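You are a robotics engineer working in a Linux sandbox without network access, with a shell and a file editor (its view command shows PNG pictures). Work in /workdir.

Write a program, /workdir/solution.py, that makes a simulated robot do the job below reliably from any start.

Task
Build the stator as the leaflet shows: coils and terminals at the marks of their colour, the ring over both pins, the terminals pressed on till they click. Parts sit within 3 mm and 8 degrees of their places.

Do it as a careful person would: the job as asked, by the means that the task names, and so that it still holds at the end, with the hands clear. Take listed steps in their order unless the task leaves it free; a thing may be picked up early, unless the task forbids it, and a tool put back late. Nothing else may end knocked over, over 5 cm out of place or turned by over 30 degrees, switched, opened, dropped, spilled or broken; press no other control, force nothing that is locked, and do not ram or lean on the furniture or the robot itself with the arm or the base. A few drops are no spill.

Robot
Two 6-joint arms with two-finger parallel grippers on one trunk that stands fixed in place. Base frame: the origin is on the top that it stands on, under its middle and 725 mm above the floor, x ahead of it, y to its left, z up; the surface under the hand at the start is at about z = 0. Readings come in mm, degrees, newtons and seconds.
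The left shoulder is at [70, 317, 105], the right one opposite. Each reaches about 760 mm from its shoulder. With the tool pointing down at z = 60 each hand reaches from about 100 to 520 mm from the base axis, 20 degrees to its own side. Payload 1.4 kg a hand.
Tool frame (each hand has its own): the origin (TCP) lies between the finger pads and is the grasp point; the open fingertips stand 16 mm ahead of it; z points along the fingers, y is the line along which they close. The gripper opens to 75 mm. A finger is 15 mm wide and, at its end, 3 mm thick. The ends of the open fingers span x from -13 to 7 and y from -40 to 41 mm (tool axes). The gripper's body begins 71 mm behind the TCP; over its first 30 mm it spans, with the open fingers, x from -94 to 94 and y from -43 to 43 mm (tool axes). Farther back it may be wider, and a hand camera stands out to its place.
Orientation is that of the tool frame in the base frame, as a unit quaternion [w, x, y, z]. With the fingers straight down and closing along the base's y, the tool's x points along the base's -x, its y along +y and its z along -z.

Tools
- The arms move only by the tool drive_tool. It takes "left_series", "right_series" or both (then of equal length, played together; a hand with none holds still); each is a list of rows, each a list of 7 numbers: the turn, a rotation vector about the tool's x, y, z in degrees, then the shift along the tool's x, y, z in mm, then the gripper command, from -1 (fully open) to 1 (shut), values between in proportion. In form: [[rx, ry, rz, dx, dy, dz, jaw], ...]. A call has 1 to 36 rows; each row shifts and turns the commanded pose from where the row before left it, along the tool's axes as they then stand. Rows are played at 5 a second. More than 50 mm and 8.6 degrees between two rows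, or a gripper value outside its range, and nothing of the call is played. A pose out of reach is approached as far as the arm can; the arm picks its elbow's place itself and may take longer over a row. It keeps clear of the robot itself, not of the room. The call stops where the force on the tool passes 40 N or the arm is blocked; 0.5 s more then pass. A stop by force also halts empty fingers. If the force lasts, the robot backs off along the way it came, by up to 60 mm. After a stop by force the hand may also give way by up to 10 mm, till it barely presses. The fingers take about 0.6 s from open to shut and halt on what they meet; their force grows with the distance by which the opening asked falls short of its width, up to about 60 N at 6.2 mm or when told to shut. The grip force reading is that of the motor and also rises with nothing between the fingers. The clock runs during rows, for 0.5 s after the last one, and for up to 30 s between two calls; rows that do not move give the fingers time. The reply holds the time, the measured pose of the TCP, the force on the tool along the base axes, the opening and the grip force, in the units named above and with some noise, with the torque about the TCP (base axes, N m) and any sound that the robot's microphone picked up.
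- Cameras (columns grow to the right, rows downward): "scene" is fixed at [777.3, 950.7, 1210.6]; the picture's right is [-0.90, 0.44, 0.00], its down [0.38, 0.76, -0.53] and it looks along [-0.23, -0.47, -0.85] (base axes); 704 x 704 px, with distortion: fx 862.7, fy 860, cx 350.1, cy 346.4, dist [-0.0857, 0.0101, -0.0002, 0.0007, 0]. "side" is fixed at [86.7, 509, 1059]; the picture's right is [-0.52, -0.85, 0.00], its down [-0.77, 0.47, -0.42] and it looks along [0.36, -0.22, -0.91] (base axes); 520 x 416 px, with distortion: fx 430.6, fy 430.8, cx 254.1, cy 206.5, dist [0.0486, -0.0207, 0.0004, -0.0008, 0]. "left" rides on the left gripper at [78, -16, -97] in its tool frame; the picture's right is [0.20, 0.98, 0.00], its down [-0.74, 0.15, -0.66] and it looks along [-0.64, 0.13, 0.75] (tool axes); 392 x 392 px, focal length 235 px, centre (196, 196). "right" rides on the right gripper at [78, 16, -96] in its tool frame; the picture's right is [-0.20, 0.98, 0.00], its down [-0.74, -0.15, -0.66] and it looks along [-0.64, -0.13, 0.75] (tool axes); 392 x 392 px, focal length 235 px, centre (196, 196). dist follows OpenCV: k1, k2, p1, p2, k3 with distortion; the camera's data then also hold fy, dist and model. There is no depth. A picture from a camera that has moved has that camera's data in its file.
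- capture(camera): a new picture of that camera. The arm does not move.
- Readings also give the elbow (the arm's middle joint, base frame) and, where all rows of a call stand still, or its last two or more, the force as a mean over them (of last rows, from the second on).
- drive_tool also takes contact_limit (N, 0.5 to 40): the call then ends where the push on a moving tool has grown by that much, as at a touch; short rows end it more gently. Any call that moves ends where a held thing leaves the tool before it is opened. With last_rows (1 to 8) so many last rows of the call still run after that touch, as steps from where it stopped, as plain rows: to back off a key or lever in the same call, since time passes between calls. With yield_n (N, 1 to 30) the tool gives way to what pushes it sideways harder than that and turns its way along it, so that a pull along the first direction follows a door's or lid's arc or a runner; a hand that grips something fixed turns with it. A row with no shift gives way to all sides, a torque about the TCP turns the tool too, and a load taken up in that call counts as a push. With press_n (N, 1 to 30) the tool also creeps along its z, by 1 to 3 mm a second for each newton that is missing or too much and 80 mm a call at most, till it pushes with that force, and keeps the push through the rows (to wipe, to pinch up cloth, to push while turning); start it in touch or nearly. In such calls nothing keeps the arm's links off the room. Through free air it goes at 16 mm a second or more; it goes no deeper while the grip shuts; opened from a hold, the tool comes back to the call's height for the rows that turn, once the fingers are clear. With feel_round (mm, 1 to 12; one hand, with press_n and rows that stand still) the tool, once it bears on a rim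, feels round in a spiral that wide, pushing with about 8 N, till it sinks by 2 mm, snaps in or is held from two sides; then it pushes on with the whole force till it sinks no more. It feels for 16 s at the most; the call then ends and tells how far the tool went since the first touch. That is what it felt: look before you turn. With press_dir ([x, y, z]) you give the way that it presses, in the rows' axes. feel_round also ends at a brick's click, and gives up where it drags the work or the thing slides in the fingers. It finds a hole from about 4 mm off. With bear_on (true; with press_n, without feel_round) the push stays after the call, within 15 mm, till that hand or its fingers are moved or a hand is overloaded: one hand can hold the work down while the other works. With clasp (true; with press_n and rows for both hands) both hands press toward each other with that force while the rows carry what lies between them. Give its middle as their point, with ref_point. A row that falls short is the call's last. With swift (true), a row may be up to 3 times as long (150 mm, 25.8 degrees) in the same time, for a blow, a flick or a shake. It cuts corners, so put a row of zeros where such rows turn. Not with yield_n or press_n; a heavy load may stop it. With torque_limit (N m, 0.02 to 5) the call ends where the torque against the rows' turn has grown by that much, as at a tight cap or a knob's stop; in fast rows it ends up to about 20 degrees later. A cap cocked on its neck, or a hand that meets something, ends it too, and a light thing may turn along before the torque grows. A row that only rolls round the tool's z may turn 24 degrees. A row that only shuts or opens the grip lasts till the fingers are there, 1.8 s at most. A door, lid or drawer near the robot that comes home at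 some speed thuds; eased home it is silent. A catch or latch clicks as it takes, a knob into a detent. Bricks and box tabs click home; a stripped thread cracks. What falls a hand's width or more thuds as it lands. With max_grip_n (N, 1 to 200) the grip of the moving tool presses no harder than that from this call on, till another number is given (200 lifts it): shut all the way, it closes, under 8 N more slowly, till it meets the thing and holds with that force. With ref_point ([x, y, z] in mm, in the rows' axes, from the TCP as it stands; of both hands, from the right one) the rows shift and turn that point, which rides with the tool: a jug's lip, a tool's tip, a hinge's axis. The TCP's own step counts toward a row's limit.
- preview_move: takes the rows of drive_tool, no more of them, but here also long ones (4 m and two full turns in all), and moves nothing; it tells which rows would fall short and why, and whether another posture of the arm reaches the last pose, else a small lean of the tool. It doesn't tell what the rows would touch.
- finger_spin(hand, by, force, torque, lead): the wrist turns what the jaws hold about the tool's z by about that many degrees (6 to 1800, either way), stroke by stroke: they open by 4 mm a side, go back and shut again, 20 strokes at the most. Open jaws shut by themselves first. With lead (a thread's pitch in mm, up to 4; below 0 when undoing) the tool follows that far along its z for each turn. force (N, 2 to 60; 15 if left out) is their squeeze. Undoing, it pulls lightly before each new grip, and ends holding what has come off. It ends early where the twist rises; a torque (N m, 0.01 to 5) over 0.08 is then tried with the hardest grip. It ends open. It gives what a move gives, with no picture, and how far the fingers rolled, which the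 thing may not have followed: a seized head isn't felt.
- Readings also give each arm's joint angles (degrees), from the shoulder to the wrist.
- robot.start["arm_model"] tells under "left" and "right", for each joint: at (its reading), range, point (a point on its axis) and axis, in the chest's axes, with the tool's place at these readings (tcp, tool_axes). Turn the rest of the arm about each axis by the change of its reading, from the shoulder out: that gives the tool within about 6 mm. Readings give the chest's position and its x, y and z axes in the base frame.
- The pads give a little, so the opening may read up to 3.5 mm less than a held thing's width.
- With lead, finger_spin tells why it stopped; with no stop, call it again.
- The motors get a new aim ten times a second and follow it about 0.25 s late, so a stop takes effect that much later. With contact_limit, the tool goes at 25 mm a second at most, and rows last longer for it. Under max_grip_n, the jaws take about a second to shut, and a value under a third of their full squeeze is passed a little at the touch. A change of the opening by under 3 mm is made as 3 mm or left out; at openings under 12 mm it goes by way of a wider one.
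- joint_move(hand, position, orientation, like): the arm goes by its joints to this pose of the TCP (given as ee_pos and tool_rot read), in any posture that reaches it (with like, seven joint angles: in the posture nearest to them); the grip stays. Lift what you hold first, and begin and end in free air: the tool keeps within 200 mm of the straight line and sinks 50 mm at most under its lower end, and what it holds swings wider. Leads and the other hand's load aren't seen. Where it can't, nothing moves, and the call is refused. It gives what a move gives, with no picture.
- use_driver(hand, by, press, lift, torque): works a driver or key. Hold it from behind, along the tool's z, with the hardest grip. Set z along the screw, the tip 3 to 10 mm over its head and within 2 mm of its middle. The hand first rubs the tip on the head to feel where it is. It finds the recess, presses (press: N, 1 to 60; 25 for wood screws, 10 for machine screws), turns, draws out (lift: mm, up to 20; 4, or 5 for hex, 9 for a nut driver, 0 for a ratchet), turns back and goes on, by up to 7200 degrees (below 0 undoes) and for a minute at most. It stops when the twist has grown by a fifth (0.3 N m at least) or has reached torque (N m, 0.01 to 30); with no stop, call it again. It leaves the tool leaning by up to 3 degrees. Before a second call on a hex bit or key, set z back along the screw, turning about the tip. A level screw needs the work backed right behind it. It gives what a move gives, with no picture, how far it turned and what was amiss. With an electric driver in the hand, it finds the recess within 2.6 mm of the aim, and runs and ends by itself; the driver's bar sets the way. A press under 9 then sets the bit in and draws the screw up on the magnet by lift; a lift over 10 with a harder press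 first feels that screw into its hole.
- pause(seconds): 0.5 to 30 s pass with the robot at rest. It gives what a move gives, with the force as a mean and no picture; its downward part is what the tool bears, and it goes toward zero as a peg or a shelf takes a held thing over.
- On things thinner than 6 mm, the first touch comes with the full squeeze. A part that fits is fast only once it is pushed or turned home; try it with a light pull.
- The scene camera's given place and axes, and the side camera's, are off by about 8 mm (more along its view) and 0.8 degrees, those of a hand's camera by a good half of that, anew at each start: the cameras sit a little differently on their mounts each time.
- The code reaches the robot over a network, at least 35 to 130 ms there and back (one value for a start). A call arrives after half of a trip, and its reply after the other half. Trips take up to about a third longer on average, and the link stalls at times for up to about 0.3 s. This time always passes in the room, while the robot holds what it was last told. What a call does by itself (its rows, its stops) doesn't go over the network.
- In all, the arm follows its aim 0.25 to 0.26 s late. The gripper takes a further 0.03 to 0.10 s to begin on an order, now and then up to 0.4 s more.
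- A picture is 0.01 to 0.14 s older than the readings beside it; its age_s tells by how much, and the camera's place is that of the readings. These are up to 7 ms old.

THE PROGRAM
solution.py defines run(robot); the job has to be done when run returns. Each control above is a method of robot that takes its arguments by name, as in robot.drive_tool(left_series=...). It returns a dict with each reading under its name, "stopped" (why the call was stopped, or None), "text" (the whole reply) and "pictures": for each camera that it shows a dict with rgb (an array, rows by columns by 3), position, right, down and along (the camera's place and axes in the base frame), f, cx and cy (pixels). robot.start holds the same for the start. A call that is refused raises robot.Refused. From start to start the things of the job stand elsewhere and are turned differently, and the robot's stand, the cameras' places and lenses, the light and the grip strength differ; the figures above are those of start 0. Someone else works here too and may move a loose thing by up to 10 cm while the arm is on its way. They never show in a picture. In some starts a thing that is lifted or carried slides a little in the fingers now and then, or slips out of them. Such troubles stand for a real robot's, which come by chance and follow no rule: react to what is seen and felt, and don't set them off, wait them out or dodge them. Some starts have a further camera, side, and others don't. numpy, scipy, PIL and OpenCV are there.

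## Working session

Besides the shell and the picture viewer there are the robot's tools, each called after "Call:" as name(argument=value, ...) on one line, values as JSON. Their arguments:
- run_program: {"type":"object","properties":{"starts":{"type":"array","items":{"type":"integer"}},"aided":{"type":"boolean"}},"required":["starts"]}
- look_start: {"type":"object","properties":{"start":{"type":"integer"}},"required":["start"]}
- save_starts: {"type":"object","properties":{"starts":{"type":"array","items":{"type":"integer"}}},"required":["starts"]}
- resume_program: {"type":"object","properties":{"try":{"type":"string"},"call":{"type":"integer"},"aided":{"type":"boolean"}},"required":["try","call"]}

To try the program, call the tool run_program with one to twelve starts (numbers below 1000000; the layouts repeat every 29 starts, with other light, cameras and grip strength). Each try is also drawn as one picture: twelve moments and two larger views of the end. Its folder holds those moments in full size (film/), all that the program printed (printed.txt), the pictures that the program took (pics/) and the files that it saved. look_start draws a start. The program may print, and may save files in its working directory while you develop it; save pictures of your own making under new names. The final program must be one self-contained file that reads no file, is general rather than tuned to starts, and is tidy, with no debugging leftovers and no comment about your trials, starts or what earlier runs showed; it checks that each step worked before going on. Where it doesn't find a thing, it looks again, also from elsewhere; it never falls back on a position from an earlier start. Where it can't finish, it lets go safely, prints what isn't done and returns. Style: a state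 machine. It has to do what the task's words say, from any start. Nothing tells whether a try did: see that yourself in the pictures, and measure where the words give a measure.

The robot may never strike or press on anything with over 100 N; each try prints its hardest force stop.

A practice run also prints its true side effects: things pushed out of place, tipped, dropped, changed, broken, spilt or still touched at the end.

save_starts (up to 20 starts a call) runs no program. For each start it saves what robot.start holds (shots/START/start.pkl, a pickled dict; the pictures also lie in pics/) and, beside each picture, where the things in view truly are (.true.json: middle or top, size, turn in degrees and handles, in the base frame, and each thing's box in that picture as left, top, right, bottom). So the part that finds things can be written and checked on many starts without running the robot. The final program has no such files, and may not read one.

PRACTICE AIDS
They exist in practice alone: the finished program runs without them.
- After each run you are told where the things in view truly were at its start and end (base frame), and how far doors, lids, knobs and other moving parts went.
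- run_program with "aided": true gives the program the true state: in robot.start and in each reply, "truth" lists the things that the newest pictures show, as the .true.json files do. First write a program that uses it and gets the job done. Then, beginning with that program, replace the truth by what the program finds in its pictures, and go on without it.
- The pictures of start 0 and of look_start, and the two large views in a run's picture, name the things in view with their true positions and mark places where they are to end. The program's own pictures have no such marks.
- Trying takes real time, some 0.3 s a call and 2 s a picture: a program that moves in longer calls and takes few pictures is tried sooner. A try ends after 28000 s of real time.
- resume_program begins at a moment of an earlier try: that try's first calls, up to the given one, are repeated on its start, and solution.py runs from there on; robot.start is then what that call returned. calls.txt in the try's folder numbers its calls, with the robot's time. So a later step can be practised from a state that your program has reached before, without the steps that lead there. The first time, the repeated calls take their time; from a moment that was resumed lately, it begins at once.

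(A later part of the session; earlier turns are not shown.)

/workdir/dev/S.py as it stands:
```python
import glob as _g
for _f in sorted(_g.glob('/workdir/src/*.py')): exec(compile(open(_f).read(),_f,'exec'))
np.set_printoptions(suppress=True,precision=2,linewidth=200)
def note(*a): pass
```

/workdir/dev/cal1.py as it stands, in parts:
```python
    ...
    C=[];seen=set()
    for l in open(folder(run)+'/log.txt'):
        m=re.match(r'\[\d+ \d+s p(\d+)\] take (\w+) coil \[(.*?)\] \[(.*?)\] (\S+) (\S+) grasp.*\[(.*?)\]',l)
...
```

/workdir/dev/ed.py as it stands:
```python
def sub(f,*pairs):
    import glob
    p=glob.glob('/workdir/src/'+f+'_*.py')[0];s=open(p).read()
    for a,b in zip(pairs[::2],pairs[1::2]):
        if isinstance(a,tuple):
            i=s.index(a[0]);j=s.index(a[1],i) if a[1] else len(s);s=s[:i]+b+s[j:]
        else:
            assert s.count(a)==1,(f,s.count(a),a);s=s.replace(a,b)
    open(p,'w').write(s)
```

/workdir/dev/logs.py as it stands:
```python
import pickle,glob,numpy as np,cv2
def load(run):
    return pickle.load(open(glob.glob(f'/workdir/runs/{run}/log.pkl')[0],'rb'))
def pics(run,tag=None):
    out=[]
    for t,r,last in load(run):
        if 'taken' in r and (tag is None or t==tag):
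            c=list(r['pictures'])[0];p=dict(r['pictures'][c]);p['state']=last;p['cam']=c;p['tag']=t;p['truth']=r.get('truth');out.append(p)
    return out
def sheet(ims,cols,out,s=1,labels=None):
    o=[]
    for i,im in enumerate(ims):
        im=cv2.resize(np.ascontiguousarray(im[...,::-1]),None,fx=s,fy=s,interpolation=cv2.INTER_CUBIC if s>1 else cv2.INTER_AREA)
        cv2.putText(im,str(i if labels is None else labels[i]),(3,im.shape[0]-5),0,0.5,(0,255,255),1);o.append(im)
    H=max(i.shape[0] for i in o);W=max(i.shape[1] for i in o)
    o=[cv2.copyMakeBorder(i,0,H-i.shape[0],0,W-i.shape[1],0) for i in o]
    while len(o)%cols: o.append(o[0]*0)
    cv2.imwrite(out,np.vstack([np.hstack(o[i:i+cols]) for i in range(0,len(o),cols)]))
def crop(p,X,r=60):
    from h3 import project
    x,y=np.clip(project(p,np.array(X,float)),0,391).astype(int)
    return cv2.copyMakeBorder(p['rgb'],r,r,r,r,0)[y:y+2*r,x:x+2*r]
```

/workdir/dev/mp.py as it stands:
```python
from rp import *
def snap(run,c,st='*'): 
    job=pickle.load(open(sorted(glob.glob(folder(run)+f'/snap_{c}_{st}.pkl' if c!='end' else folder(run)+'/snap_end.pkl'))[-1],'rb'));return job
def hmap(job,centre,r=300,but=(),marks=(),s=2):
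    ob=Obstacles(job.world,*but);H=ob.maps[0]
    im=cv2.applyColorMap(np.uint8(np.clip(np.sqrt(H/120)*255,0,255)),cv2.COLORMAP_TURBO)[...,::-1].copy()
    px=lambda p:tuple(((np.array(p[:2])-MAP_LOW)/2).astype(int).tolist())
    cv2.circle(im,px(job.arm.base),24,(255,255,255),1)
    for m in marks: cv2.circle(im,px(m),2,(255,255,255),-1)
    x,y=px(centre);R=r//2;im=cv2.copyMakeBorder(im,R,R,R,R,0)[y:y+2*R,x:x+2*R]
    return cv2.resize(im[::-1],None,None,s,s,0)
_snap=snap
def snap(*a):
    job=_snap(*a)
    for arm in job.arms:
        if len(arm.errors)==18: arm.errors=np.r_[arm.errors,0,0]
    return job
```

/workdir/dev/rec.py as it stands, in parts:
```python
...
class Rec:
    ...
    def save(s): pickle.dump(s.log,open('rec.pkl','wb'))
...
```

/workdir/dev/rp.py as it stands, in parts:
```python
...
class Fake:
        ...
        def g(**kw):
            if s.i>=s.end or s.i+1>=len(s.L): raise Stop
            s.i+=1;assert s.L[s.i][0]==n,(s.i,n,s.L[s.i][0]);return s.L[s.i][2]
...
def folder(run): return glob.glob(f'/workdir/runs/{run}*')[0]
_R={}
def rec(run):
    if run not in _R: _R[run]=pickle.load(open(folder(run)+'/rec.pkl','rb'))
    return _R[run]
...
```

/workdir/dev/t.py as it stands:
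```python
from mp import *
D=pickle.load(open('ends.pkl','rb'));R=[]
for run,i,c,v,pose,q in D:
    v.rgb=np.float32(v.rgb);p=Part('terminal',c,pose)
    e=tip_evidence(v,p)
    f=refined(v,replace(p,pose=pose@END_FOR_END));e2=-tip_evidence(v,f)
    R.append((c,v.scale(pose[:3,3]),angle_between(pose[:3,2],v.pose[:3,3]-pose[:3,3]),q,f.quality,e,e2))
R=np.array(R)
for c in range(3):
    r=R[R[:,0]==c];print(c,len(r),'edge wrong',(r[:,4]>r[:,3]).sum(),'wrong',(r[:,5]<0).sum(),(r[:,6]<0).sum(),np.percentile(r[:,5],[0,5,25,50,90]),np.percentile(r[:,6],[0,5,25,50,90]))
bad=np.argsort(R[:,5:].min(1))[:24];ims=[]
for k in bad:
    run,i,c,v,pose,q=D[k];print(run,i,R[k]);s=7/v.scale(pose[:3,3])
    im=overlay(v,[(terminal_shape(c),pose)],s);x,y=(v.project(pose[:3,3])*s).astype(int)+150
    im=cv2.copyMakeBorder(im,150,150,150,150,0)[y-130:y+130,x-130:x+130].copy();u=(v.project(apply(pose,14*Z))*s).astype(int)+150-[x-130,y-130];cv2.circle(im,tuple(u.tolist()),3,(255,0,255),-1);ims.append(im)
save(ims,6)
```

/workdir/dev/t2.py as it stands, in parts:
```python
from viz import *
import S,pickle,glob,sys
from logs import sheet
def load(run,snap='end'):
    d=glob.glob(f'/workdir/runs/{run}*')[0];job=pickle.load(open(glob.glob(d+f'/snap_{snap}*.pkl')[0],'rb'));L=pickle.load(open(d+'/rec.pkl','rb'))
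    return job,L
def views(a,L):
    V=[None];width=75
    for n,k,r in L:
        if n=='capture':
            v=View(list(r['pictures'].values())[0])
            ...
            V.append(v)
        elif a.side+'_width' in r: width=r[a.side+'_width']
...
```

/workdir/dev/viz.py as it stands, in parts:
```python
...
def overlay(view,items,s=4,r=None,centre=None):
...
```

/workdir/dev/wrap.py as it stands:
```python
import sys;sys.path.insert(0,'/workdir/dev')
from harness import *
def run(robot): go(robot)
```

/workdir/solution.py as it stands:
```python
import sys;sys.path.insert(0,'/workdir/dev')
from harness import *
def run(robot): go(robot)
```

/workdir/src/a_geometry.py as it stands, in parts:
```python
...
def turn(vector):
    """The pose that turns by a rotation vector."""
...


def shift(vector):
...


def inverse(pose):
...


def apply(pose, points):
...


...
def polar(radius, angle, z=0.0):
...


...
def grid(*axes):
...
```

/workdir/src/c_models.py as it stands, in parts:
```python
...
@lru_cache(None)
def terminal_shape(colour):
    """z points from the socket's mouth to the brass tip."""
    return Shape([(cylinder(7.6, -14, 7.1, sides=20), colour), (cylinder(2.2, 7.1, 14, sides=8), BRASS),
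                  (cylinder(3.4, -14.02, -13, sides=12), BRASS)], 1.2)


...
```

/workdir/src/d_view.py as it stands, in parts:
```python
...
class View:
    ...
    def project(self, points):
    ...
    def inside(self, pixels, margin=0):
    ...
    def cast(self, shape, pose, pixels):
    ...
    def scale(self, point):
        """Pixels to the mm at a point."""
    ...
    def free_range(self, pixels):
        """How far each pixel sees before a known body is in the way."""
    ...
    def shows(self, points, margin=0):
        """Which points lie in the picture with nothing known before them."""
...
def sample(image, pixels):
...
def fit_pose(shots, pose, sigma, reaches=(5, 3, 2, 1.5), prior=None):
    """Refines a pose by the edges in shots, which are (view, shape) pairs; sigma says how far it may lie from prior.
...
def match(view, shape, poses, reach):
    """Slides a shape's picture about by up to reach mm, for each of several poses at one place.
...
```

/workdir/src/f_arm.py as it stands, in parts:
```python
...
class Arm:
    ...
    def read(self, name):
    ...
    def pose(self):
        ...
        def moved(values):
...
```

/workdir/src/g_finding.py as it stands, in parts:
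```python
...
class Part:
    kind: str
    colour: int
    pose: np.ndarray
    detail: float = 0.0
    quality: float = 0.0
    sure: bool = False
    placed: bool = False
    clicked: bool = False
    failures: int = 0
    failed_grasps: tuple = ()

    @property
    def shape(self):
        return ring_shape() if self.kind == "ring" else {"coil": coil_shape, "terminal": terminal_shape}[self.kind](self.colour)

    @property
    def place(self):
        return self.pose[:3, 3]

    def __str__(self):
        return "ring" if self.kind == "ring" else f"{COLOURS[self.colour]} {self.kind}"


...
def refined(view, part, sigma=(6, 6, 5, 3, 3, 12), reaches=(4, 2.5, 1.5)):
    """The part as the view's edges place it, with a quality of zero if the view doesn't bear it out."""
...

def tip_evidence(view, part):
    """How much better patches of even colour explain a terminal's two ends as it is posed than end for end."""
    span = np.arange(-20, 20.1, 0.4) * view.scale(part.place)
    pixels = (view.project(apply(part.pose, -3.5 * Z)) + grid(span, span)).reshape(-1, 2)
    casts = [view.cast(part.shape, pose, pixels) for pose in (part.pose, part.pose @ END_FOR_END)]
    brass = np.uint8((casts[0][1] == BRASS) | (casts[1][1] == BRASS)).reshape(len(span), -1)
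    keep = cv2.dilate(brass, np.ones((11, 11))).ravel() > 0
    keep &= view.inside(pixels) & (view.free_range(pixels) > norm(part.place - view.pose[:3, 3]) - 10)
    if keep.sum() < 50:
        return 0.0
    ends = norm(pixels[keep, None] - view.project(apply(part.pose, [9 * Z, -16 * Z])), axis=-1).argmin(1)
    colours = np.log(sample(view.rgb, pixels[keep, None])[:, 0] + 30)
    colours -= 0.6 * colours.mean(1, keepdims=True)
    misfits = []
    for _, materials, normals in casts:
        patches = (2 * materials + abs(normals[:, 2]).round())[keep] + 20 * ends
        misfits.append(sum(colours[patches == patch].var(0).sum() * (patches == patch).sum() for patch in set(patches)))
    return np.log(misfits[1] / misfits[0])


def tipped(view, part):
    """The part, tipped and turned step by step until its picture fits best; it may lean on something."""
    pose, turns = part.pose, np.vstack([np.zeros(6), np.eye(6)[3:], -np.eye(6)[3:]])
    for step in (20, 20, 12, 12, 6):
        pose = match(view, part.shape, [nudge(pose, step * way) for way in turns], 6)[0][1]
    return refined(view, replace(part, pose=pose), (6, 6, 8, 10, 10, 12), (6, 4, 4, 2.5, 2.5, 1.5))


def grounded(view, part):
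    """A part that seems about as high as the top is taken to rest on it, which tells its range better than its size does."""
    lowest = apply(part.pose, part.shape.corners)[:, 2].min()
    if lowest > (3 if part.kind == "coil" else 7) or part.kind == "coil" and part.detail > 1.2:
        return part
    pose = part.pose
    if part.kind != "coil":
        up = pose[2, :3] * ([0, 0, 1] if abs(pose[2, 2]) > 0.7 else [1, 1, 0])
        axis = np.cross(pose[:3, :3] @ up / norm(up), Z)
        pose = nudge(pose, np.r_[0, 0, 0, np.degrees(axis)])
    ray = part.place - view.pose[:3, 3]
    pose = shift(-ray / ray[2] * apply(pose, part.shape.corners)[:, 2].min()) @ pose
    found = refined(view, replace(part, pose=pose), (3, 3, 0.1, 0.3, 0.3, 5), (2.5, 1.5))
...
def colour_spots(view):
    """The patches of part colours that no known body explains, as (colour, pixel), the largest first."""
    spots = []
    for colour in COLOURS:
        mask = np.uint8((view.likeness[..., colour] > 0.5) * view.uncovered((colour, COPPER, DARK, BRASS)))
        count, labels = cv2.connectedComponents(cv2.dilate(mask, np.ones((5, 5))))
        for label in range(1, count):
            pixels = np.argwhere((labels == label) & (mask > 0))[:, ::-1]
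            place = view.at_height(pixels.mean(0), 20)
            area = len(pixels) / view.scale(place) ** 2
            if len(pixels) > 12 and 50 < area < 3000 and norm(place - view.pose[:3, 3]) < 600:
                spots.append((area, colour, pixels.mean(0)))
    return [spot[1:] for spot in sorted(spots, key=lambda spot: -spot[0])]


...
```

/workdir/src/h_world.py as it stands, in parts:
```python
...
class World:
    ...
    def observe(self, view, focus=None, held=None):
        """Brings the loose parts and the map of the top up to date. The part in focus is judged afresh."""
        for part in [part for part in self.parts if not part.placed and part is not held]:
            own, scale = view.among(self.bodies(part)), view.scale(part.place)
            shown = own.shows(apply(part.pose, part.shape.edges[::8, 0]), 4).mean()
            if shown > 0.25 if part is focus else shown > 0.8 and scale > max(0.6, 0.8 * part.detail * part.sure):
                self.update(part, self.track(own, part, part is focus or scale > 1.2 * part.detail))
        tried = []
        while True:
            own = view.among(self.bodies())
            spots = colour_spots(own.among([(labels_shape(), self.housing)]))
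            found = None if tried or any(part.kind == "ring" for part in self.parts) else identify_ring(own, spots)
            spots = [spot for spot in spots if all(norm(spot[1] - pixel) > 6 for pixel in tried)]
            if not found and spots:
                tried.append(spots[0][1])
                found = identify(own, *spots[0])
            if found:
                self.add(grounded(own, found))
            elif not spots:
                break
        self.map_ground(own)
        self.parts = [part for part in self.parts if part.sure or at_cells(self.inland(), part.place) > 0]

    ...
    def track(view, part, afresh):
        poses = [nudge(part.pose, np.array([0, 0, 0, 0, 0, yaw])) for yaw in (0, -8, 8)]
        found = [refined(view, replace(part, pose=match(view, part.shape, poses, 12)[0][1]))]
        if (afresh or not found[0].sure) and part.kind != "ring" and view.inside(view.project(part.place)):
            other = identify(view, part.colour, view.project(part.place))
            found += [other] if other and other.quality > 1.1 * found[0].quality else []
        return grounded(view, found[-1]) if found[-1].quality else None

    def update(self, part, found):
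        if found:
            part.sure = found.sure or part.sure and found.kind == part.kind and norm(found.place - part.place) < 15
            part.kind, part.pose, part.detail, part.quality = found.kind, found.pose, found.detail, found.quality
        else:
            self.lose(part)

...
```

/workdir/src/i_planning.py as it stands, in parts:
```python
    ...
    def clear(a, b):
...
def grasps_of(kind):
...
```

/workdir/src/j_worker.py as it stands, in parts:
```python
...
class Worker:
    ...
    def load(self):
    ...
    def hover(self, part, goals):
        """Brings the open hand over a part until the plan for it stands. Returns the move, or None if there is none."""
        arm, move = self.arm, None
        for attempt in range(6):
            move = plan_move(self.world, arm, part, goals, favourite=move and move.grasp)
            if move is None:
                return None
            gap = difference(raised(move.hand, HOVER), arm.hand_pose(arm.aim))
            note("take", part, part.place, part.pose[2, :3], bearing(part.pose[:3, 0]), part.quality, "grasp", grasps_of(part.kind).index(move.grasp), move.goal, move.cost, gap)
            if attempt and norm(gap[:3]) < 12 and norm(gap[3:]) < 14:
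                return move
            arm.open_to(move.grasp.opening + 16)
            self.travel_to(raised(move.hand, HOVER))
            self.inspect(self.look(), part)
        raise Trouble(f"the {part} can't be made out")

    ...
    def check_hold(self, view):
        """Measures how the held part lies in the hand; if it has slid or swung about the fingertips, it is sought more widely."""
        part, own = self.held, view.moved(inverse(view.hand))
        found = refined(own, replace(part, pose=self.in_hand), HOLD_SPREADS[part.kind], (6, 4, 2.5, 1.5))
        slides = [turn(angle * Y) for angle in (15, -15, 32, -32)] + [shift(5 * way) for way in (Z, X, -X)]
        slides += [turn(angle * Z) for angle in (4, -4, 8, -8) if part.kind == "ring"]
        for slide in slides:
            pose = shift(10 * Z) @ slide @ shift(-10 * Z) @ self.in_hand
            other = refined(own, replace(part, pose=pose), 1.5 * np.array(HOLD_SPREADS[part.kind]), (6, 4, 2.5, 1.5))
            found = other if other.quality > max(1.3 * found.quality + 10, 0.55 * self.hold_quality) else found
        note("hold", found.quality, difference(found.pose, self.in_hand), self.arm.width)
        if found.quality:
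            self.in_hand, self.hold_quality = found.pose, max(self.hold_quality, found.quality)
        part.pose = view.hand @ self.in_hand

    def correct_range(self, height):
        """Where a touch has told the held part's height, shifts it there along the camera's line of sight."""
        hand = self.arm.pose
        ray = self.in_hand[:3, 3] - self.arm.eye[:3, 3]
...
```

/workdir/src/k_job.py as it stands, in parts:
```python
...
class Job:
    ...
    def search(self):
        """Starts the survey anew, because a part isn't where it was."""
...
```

View /workdir/v/a.png

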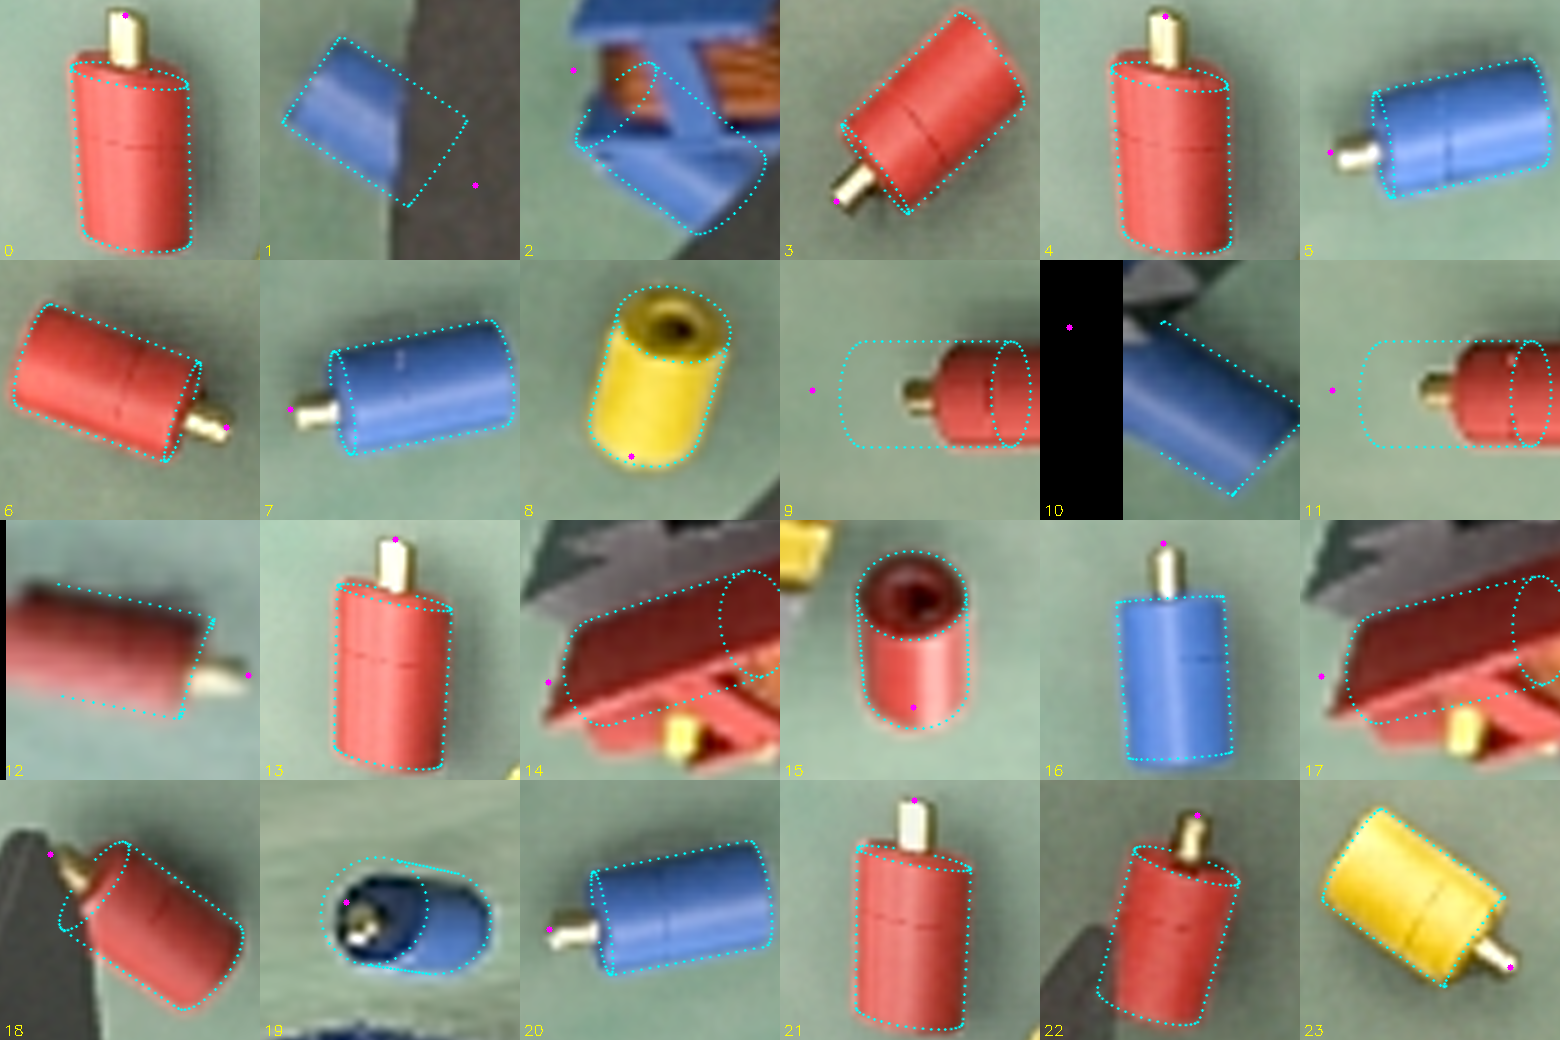

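```bash
cd /workdir/dev; python3 - <<'E'
from ed import sub
sub('g',("    brass = np.uint8((casts","def tipped"),
'''    body, brass = (np.uint8(np.isin(casts[0][1], kinds) | np.isin(casts[1][1], kinds)).reshape(len(span), -1) for kinds in (part.colour, BRASS))
    keep = (cv2.dilate(brass, np.ones((11, 11))) > cv2.morphologyEx(body, cv2.MORPH_GRADIENT, np.ones((7, 7)))).ravel()
    keep &= view.inside(pixels) & (view.free_range(pixels) > norm(part.place - view.pose[:3, 3]) - 10)
    if keep.sum() < 50:
        return 0.0
    ends = norm(pixels[keep, None] - view.project(apply(part.pose, [9 * Z, -16 * Z])), axis=-1).argmin(1)
    colours = np.log(sample(view.rgb, pixels[keep, None])[:, 0] + 30)
    colours -= 0.6 * colours.mean(1, keepdims=True)
    misfits = []
    for _, materials, normals in casts:
        patches = (2 * materials + abs(normals[:, 2]).round())[keep] + 20 * ends
        misfits.append(sum(np.log(colours[patches == patch].var(0).sum() + 0.002) * (patches == patch).sum() for patch in set(patches)))
    return (misfits[1] - misfits[0]) / 1000


''')
E
sed -i 's/\[:24\]/[:18]/' t.py; python3 t.py
```

```text
0 104 edge wrong 62 wrong 10 9 [-0.06 -0.03  0.12  0.19  0.26] [-0.06 -0.03  0.12  0.2   0.27]
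1 35 edge wrong 30 wrong 4 4 [-0.02 -0.01  0.01  0.06  0.21] [-0.02 -0.    0.03  0.08  0.22]
2 54 edge wrong 46 wrong 7 6 [-0.03 -0.01  0.02  0.08  0.24] [-0.03 -0.01  0.01  0.08  0.25]
024_start7 62 [  0.     0.76 144.53  37.84  39.51  -0.06  -0.06]
021_start7 74 [  0.     0.59 148.01  14.76  14.8   -0.04  -0.06]
021_start3 28 [  0.     0.95 113.69   2.79   0.    -0.05  -0.05]
021_start3 29 [  0.     0.94 113.25   2.9    2.91  -0.04  -0.04]
021_start3 125 [  0.     1.   161.29  22.48  27.    -0.04   0.  ]
020_start7 9 [  0.     0.78 123.24  15.54  16.3   -0.03  -0.03]
024_start1 97 [  2.     1.35 127.61  60.73  61.21  -0.03  -0.03]
021_start7 78 [  0.     0.56 143.69  16.84   9.12  -0.03  -0.02]
024_start7 63 [  0.     0.76 145.08  26.42  18.9   -0.03  -0.03]
024_start21 17 [  1.     0.98 118.5   21.28   8.69  -0.02  -0.02]
024_start1 98 [  2.     1.34 127.16  61.36  61.73  -0.01  -0.02]
021_start7 9 [  0.     0.78 117.88  12.05  18.46  -0.    -0.02]
021_start7 118 [  0.     0.56 144.01  13.46  10.33  -0.02  -0.02]
021_start0 163 [ 2.    0.82 91.56 13.59  6.33 -0.02 -0.02]
021_start7 77 [  2.     0.86 134.6   49.18  50.82  -0.01  -0.01]
021_start7 118 [  2.     0.77 130.65  38.19  39.4   -0.01  -0.  ]
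021_start0 26 [ 1.    0.85 45.11 43.4  46.17 -0.01  0.  ]
024_start0 29 [ 1.    0.85 43.53 44.49 51.89  0.03 -0.01]
```

View /workdir/v/a.png

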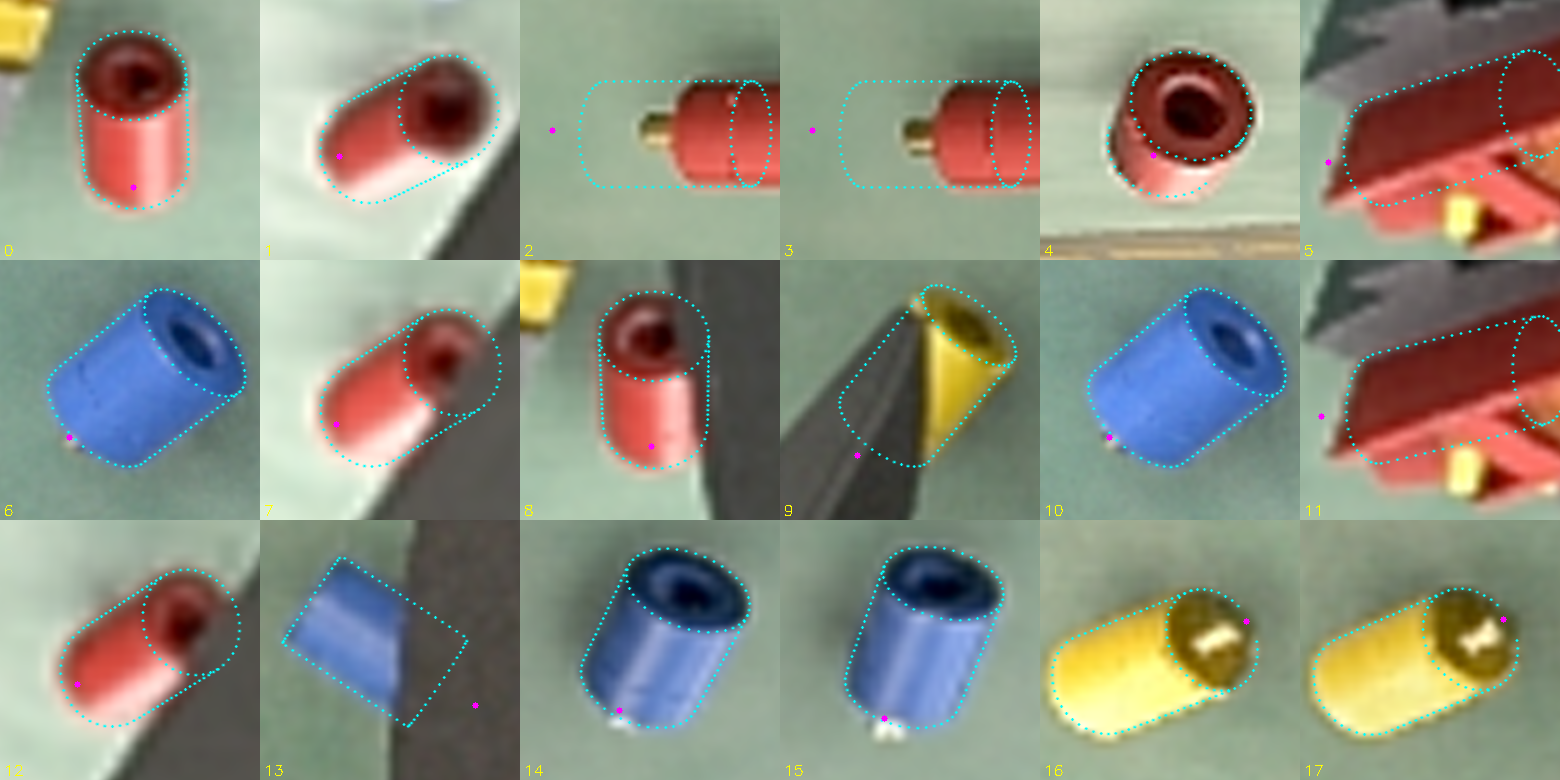

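```bash
cd /workdir/dev; sed -i 's/cylinder(3.4, -14.02/cylinder(2.8, -14.02/' ../src/c_models.py; cat > t3.py <<'E'
from mp import *
D=[d for d in pickle.load(open('ends.pkl','rb')) if d[5]>25]
import rp
for run in ('024_start0','021_start3','021_start0','023_start3'):
    job=snap(run,'end');V=views(job.arm,rec(run));L=open(folder(run)+'/log.txt').read().splitlines();col=None
    for l in L:
        m=re.search(r'take (\w+) terminal.* grasp (\d+) (\w+)',l)
        if m: col=['red','yellow','blue'].index(m[1]);g=grasps_of('terminal')[int(m[2])];fin=m[3]!='None'
        elif ' take ' in l: col=None
        m=re.match(r'\[\d+ \d+s p(\d+)\] hold',l)
        if m and col is not None and fin:
            i=int(m[1]);v=V[i];own=v.moved(inverse(v.hand));pose=inverse(g.pose)
            pose,_,_=fit_pose([(own,terminal_shape(col))],pose,HOLD_SPREADS['terminal'],(6,4,2.5,1.5))
            if run=='024_start0' and 135<=i<=140: pose=pose@END_FOR_END
            own.__dict__.pop('likeness');own.bodies=[];own.rgb=np.uint8(own.rgb);D.append((run,i,col,own,pose,-1))
    rp._R.clear()
pickle.dump(D,open('ends2.pkl','wb'));print(len(D))
E
python3 t3.py; cat > t.py <<'E'
from mp import *
import matplotlib;matplotlib.use('Agg');import matplotlib.pyplot as P
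E
python3 t.py 2>&1 | tail -1; cat > t.py <<'E'
from mp import *
D=pickle.load(open('ends2.pkl','rb'));R=[]
def dark(view,part):
    eye=apply(inverse(part.pose),view.pose[:3,3]);facing=-eye[2]/norm(eye);z=-14 if facing>0 else 7.5
    def light(radii): return np.log(sample(view.rgb,view.project(apply(part.pose,[[polar(r,a,z) for a in range(0,360,30)] for r in radii]))).max(-1)+20)
    return facing,np.median(light((5,6)))-np.median(light((0.7,1.4)))
for run,i,c,v,pose,q in D:
    v.rgb=np.float32(v.rgb);p=Part('terminal',c,pose)
    R.append((c,v.scale(pose[:3,3]),q,*dark(v,p),tip_evidence(v,p)))
R=np.array(R);np.set_printoptions(linewidth=250)
for lo,hi in ((-1,-.85),(-.85,-.6),(-.6,-.35),(-.35,0),(0,.35),(.35,.6),(.6,.85),(.85,1)):
  for hand in (0,1):
    r=R[(R[:,3]>lo)&(R[:,3]<=hi)&((R[:,2]<0)==hand)]
    if len(r): print(lo,hi,hand,len(r),'dark',np.percentile(r[:,4],[0,10,50,90,100]),'ev',np.percentile(r[:,5],[0,10,50,90,100]))
E
python3 t.py
```

```text
261
ModuleNotFoundError: No module named 'matplotlib'
-1 -0.85 0 1 dark [-0.01 -0.01 -0.01 -0.01 -0.01] ev [0.24 0.24 0.24 0.24 0.24]
-1 -0.85 1 3 dark [-0.14 -0.14 -0.12 -0.04 -0.02] ev [0.03 0.04 0.08 0.26 0.31]
-0.85 -0.6 0 25 dark [-0.89 -0.83 -0.55 -0.3   0.11] ev [0.02 0.04 0.11 0.24 0.38]
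-0.85 -0.6 1 89 dark [-0.49 -0.34  0.42  0.57  0.66] ev [0.   0.03 0.17 0.25 0.39]
-0.6 -0.35 0 12 dark [-0.87 -0.84 -0.69 -0.45  0.04] ev [0.02 0.04 0.2  0.27 0.28]
-0.35 0 0 73 dark [-0.89 -0.22 -0.03  0.03  0.14] ev [0.09 0.13 0.22 0.28 0.41]
0 0.35 0 23 dark [-0.17 -0.12 -0.04  0.08  0.15] ev [0.13 0.14 0.19 0.25 0.33]
0.35 0.6 0 11 dark [-0.17  0.07  0.35  0.49  0.51] ev [0.02 0.07 0.11 0.15 0.16]
0.6 0.85 0 18 dark [0.3  0.43 0.52 0.91 0.95] ev [-0.08 -0.03  0.01  0.03  0.05]
0.6 0.85 1 6 dark [0.53 0.54 0.67 0.87 0.89] ev [-0.07 -0.07 -0.04 -0.03 -0.03]
```

```bash
cd /workdir/dev; cat > t.py <<'E'
from mp import *
D=pickle.load(open('ends2.pkl','rb'));R=[]
def dark(view,part):
    eye=apply(inverse(part.pose),view.pose[:3,3]);facing=-eye[2]/norm(eye);z=-14 if facing>0 else 7.5
    def light(radii): return np.log(sample(view.rgb,view.project(apply(part.pose,[[polar(r,a,z) for a in range(0,360,30)] for r in radii])))+20).reshape(-1,3)
    return facing,*(np.median(light((5,6)),0)-np.median(light((0.7,1.4)),0))
for run,i,c,v,pose,q in D:
    v.rgb=np.float32(v.rgb);p=Part('terminal',c,pose)
    R.append((c,v.scale(pose[:3,3]),q,*dark(v,p),tip_evidence(v,p)))
R=np.array(R);np.set_printoptions(linewidth=250)
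for c in range(3):
 for lo,hi in ((-1,-.5),(.5,1)):
  for hand in (0,1):
    r=R[(R[:,3]>lo)&(R[:,3]<=hi)&((R[:,2]<0)==hand)&(R[:,0]==c)]
    if len(r): print(c,lo,hi,hand,len(r),*[np.percentile(r[:,k],[0,50,100]) for k in (4,5,6,7)])
E
python3 t.py
```

```text
0 -1 -0.5 0 3 [-0.51  0.04  0.11] [-1.15 -0.35 -0.03] [-0.99 -0.01  0.34] [0.02 0.27 0.38]
0 -1 -0.5 1 6 [-0.14 -0.12 -0.02] [-0.46 -0.29  0.43] [-0.4  -0.09  0.78] [0.03 0.23 0.31]
0 0.5 1 0 3 [0.3  0.32 0.5 ] [0.64 0.69 0.89] [0.5  0.68 0.91] [-0.08 -0.02  0.11]
1 -1 -0.5 0 21 [-0.89 -0.73 -0.44] [-0.99 -0.82 -0.46] [-1.89 -1.46 -0.95] [0.02 0.09 0.28]
1 -1 -0.5 1 8 [-0.13 -0.03  0.13] [-0.09  0.02  0.16] [-0.03  0.21  0.54] [0.03 0.16 0.33]
1 0.5 1 0 1 [0.6 0.6 0.6] [0.72 0.72 0.72] [0.55 0.55 0.55] [-0.04 -0.04 -0.04]
1 0.5 1 1 6 [0.53 0.67 0.89] [0.55 0.7  0.91] [0.29 0.5  0.67] [-0.07 -0.04 -0.03]
2 -1 -0.5 0 11 [-1.41 -1.07 -0.73] [-1.06 -0.71 -0.29] [-0.47 -0.17  0.37] [0.15 0.21 0.27]
2 -1 -0.5 1 78 [-0.78  0.18  0.63] [-0.6   0.23  0.58] [-0.49  0.52  0.75] [0.   0.17 0.39]
2 0.5 1 0 16 [0.44 0.61 0.71] [0.39 0.72 0.99] [0.18 0.52 0.95] [-0.02  0.01  0.05]
```

```bash
cd /workdir/dev; cat >> t.py <<'E'
tot=R[:,7]+0.4*R[:,3]*(abs(R[:,3])>0.4)*(R[:,5].clip(0,0.8)-0.35)
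ims=[]
for k in np.argsort(tot)[:18]:
    run,i,c,v,pose,q=D[k];print(run,i,R[k],round(tot[k],2));s=7/v.scale(pose[:3,3])
    im=overlay(v,[(terminal_shape(c),pose)],s);x,y=(v.project(pose[:3,3])*s).astype(int)+150
    im=cv2.copyMakeBorder(im,150,150,150,150,0)[y-130:y+130,x-130:x+130].copy();u=(v.project(apply(pose,14*Z))*s).astype(int)+150-[x-130,y-130];cv2.circle(im,tuple(u.tolist()),3,(255,0,255),-1);ims.append(im)
save(ims,6)
E
python3 t.py | tail -18
```

```text
024_start0 137 [ 1.    1.64 -1.    0.82  0.53  0.55  0.55 -0.07] -0.0
024_start0 139 [ 1.    1.64 -1.    0.82  0.56  0.59  0.49 -0.07] 0.01
024_start7 62 [ 0.    0.76 37.84  0.81  0.3   0.64  0.5  -0.08] 0.02
024_start1 98 [ 2.    1.34 61.36  0.6   0.44  0.46  0.43 -0.01] 0.02
024_start1 97 [ 2.    1.35 60.73  0.61  0.57  0.54  0.48 -0.02] 0.02
024_start7 69 [ 2.    0.61 29.55  0.57  0.46  0.39  0.18  0.02] 0.03
024_start0 138 [ 1.    1.64 -1.    0.81  0.6   0.63  0.45 -0.04] 0.05
024_start21 45 [ 1.    0.89 61.81  0.7   0.6   0.72  0.55 -0.04] 0.06
021_start3 241 [ 2.    1.76 -1.   -0.64  0.58  0.58  0.75  0.13] 0.07
021_start7 118 [ 2.    0.77 38.19  0.65  0.62  0.68  0.48 -0.01] 0.08
024_start7 138 [ 0.    1.04 28.1  -0.33 -0.17 -0.06  0.31  0.09] 0.09
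021_start0 80 [ 0.    0.75 28.42 -0.3  -0.46 -0.98 -1.02  0.09] 0.09
021_start3 199 [ 2.    1.76 -1.   -0.64  0.46  0.42  0.6   0.11] 0.09
021_start3 172 [ 2.    1.76 -1.   -0.63  0.49  0.47  0.68  0.12] 0.09
024_start0 121 [ 0.    1.71 93.31  0.38  0.26  0.31  0.22  0.09] 0.09
021_start3 168 [ 2.    1.76 -1.   -0.61  0.26  0.16  0.35  0.05] 0.09
021_start3 183 [ 2.    1.8  -1.   -0.66 -0.78 -0.6  -0.49  0.  ] 0.09
021_start7 78 [ 2.    0.77 37.05  0.65  0.69  0.92  0.8  -0.02] 0.09
```

View /workdir/v/a.png

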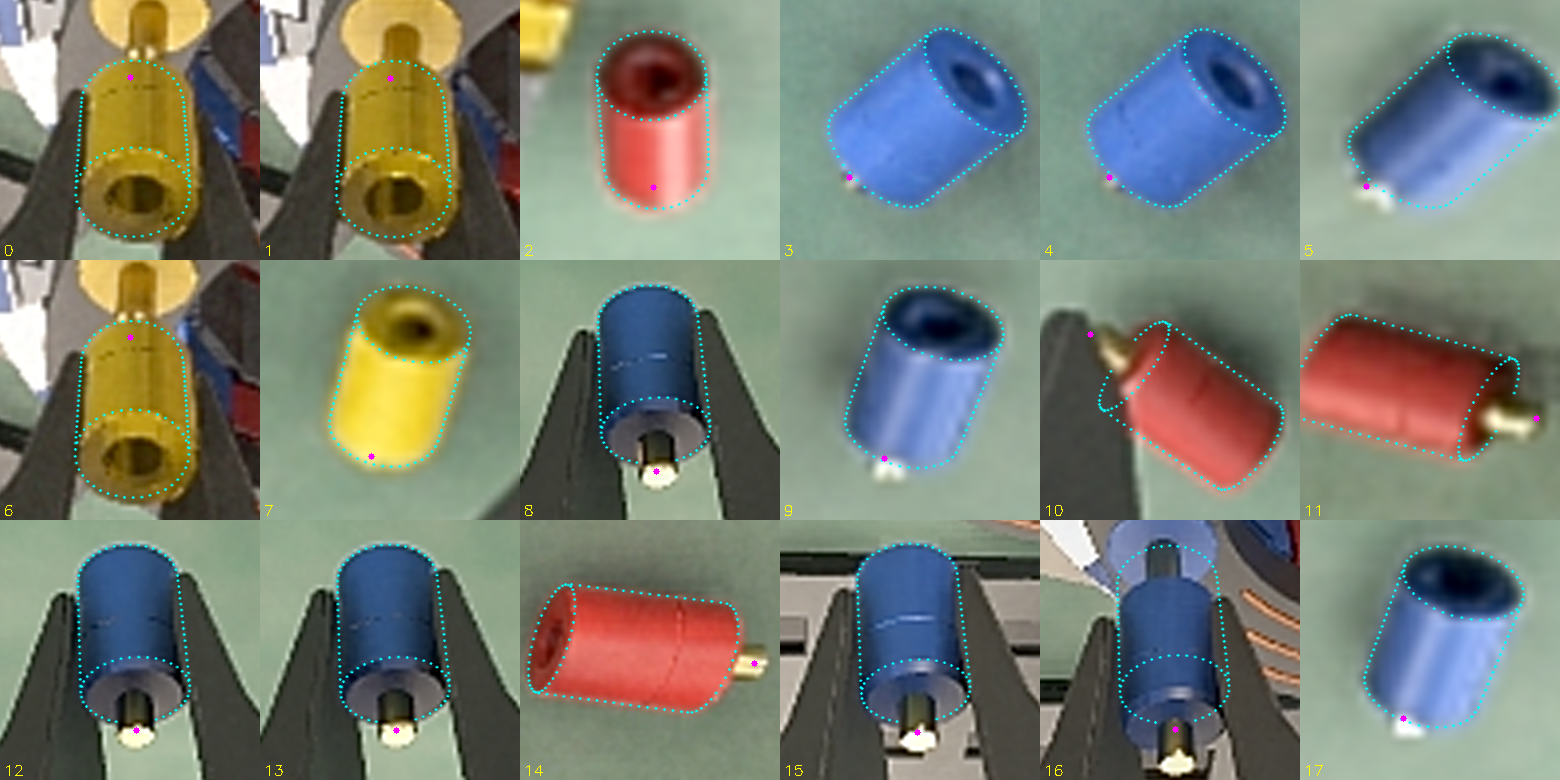

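```bash
cd /workdir/dev; python3 - <<'E'
from ed import sub
sub('g',("def tip_evidence(view, part):","def tipped"),
'''def tip_evidence(view, part):
    """How much better patches of even colour explain a terminal's two ends as it is posed than end for end."""
    span = np.arange(-20, 20.1, 0.4) * view.scale(part.place)
    pixels = (view.project(apply(part.pose, -3.5 * Z)) + grid(span, span)).reshape(-1, 2)
    casts = [view.cast(part.shape, pose, pixels) for pose in (part.pose, part.pose @ END_FOR_END)]
    body, brass = (np.uint8((casts[0][1] == kind) | (casts[1][1] == kind)).reshape(len(span), -1) for kind in (part.colour, BRASS))
    keep = (cv2.dilate(brass, np.ones((11, 11))) > cv2.morphologyEx(body, cv2.MORPH_GRADIENT, np.ones((7, 7)))).ravel()
    keep &= view.inside(pixels) & (view.free_range(pixels) > norm(part.place - view.pose[:3, 3]) - 10)
    if keep.sum() < 50:
        return 0.0
    ends = norm(pixels[keep, None] - view.project(apply(part.pose, [9 * Z, -16 * Z])), axis=-1).argmin(1)
    colours = np.log(sample(view.rgb, pixels[keep, None])[:, 0] + 30)
    colours -= 0.6 * colours.mean(1, keepdims=True)
    misfits = []
    for _, materials, normals in casts:
        patches = (2 * materials + abs(normals[:, 2]).round())[keep] + 20 * ends
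        misfits.append(sum(np.log(colours[patches == patch].var(0).sum() + 0.002) * (patches == patch).sum() for patch in set(patches)))
    return (misfits[1] - misfits[0]) / 1000


def socket_evidence(view, part):
    """How well it fits a terminal's pose that the end turned to the camera has a dark middle, or has none."""
    eye = apply(inverse(part.pose), view.pose[:3, 3])
    facing = -eye[2] / norm(eye)
    circles = apply(part.pose, [[polar(radius, angle, -14 if facing > 0 else 7.5) for angle in range(0, 360, 20)] for radius in (1, 5.5)])
    if abs(facing) < 0.4 or not view.shows(circles[0]).all():
        return 0.0
    middle, rim = np.median(np.log(sample(view.rgb, view.project(circles))[..., 1] + 20), axis=1)
    return 0.4 * facing * (np.clip(rim - middle, 0, 0.8) - 0.27)


def right_way_round(view, part, before=None):
    """The part; a terminal is turned end for end if the view and what was known before speak for that."""
    if part.kind != "terminal":
        return part
    evidence = tip_evidence(view, part) + socket_evidence(view, part)
    if before is not None:
        evidence += 0.5 * before.evidence * before.pose[:3, 2] @ part.pose[:3, 2]
    return replace(part, pose=part.pose @ END_FOR_END if evidence < 0 else part.pose, evidence=abs(evidence))


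''','''    quality: float = 0.0
''','''    quality: float = 0.0
    evidence: float = 0.0
''')
sub('h',"self.add(grounded(own, found))","self.add(grounded(own, right_way_round(own, found)))",
"return grounded(view, found[-1]) if","return grounded(view, right_way_round(view, found[-1], part)) if",
"            part.kind, part.pose, part.detail, part.quality = found.kind, found.pose, found.detail, found.quality\n",
"            part.kind, part.pose, part.detail, part.quality, part.evidence = found.kind, found.pose, found.detail, found.quality, found.evidence\n")
sub('j',("        part, own = self.held, view.moved","        note(\"hold\""),
'''        part, own = self.held, view.moved(inverse(view.hand))

        def fitted(pose, spread=1.0):
            return refined(own, replace(part, pose=pose), spread * np.array(HOLD_SPREADS[part.kind]), (6, 4, 2.5, 1.5))

        found = fitted(self.in_hand)
        turned = right_way_round(own, found, found)
        if turned.pose[:3, 2] @ found.pose[:3, 2] < 0:
            self.in_hand, part.evidence, found = turned.pose, turned.evidence, fitted(turned.pose)
            note("FLIPPED", part.evidence)
        slides = [turn(angle * Y) for angle in (15, -15, 32, -32)] + [shift(5 * way) for way in (Z, X, -X)]
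        slides += [turn(angle * Z) for angle in (4, -4, 8, -8) if part.kind == "ring"]
        for slide in slides:
            other = fitted(shift(10 * Z) @ slide @ shift(-10 * Z) @ self.in_hand, 1.5)
            found = other if other.quality > max(1.3 * found.quality + 10, 0.55 * self.hold_quality) else found
''','''"grasp", grasps_of(part.kind).index(move.grasp), move.goal, move.cost, gap)''','''part.evidence, "grasp", grasps_of(part.kind).index(move.grasp), move.goal, move.cost, gap)''')
E
cat > t.py <<'E'
from mp import *
D=pickle.load(open('ends2.pkl','rb'));R=[]
for run,i,c,v,pose,q in D:
    v.rgb=np.float32(v.rgb);p=Part('terminal',c,pose);R.append(tip_evidence(v,p)+socket_evidence(v,p))
print(np.sort(R)[:20])
E
python3 t.py; cp wrap.py ../solution.py
```

```text
[0.02 0.03 0.04 0.04 0.04 0.04 0.05 0.06 0.07 0.07 0.07 0.07 0.08 0.08 0.08 0.08 0.08 0.08 0.09 0.09]
```

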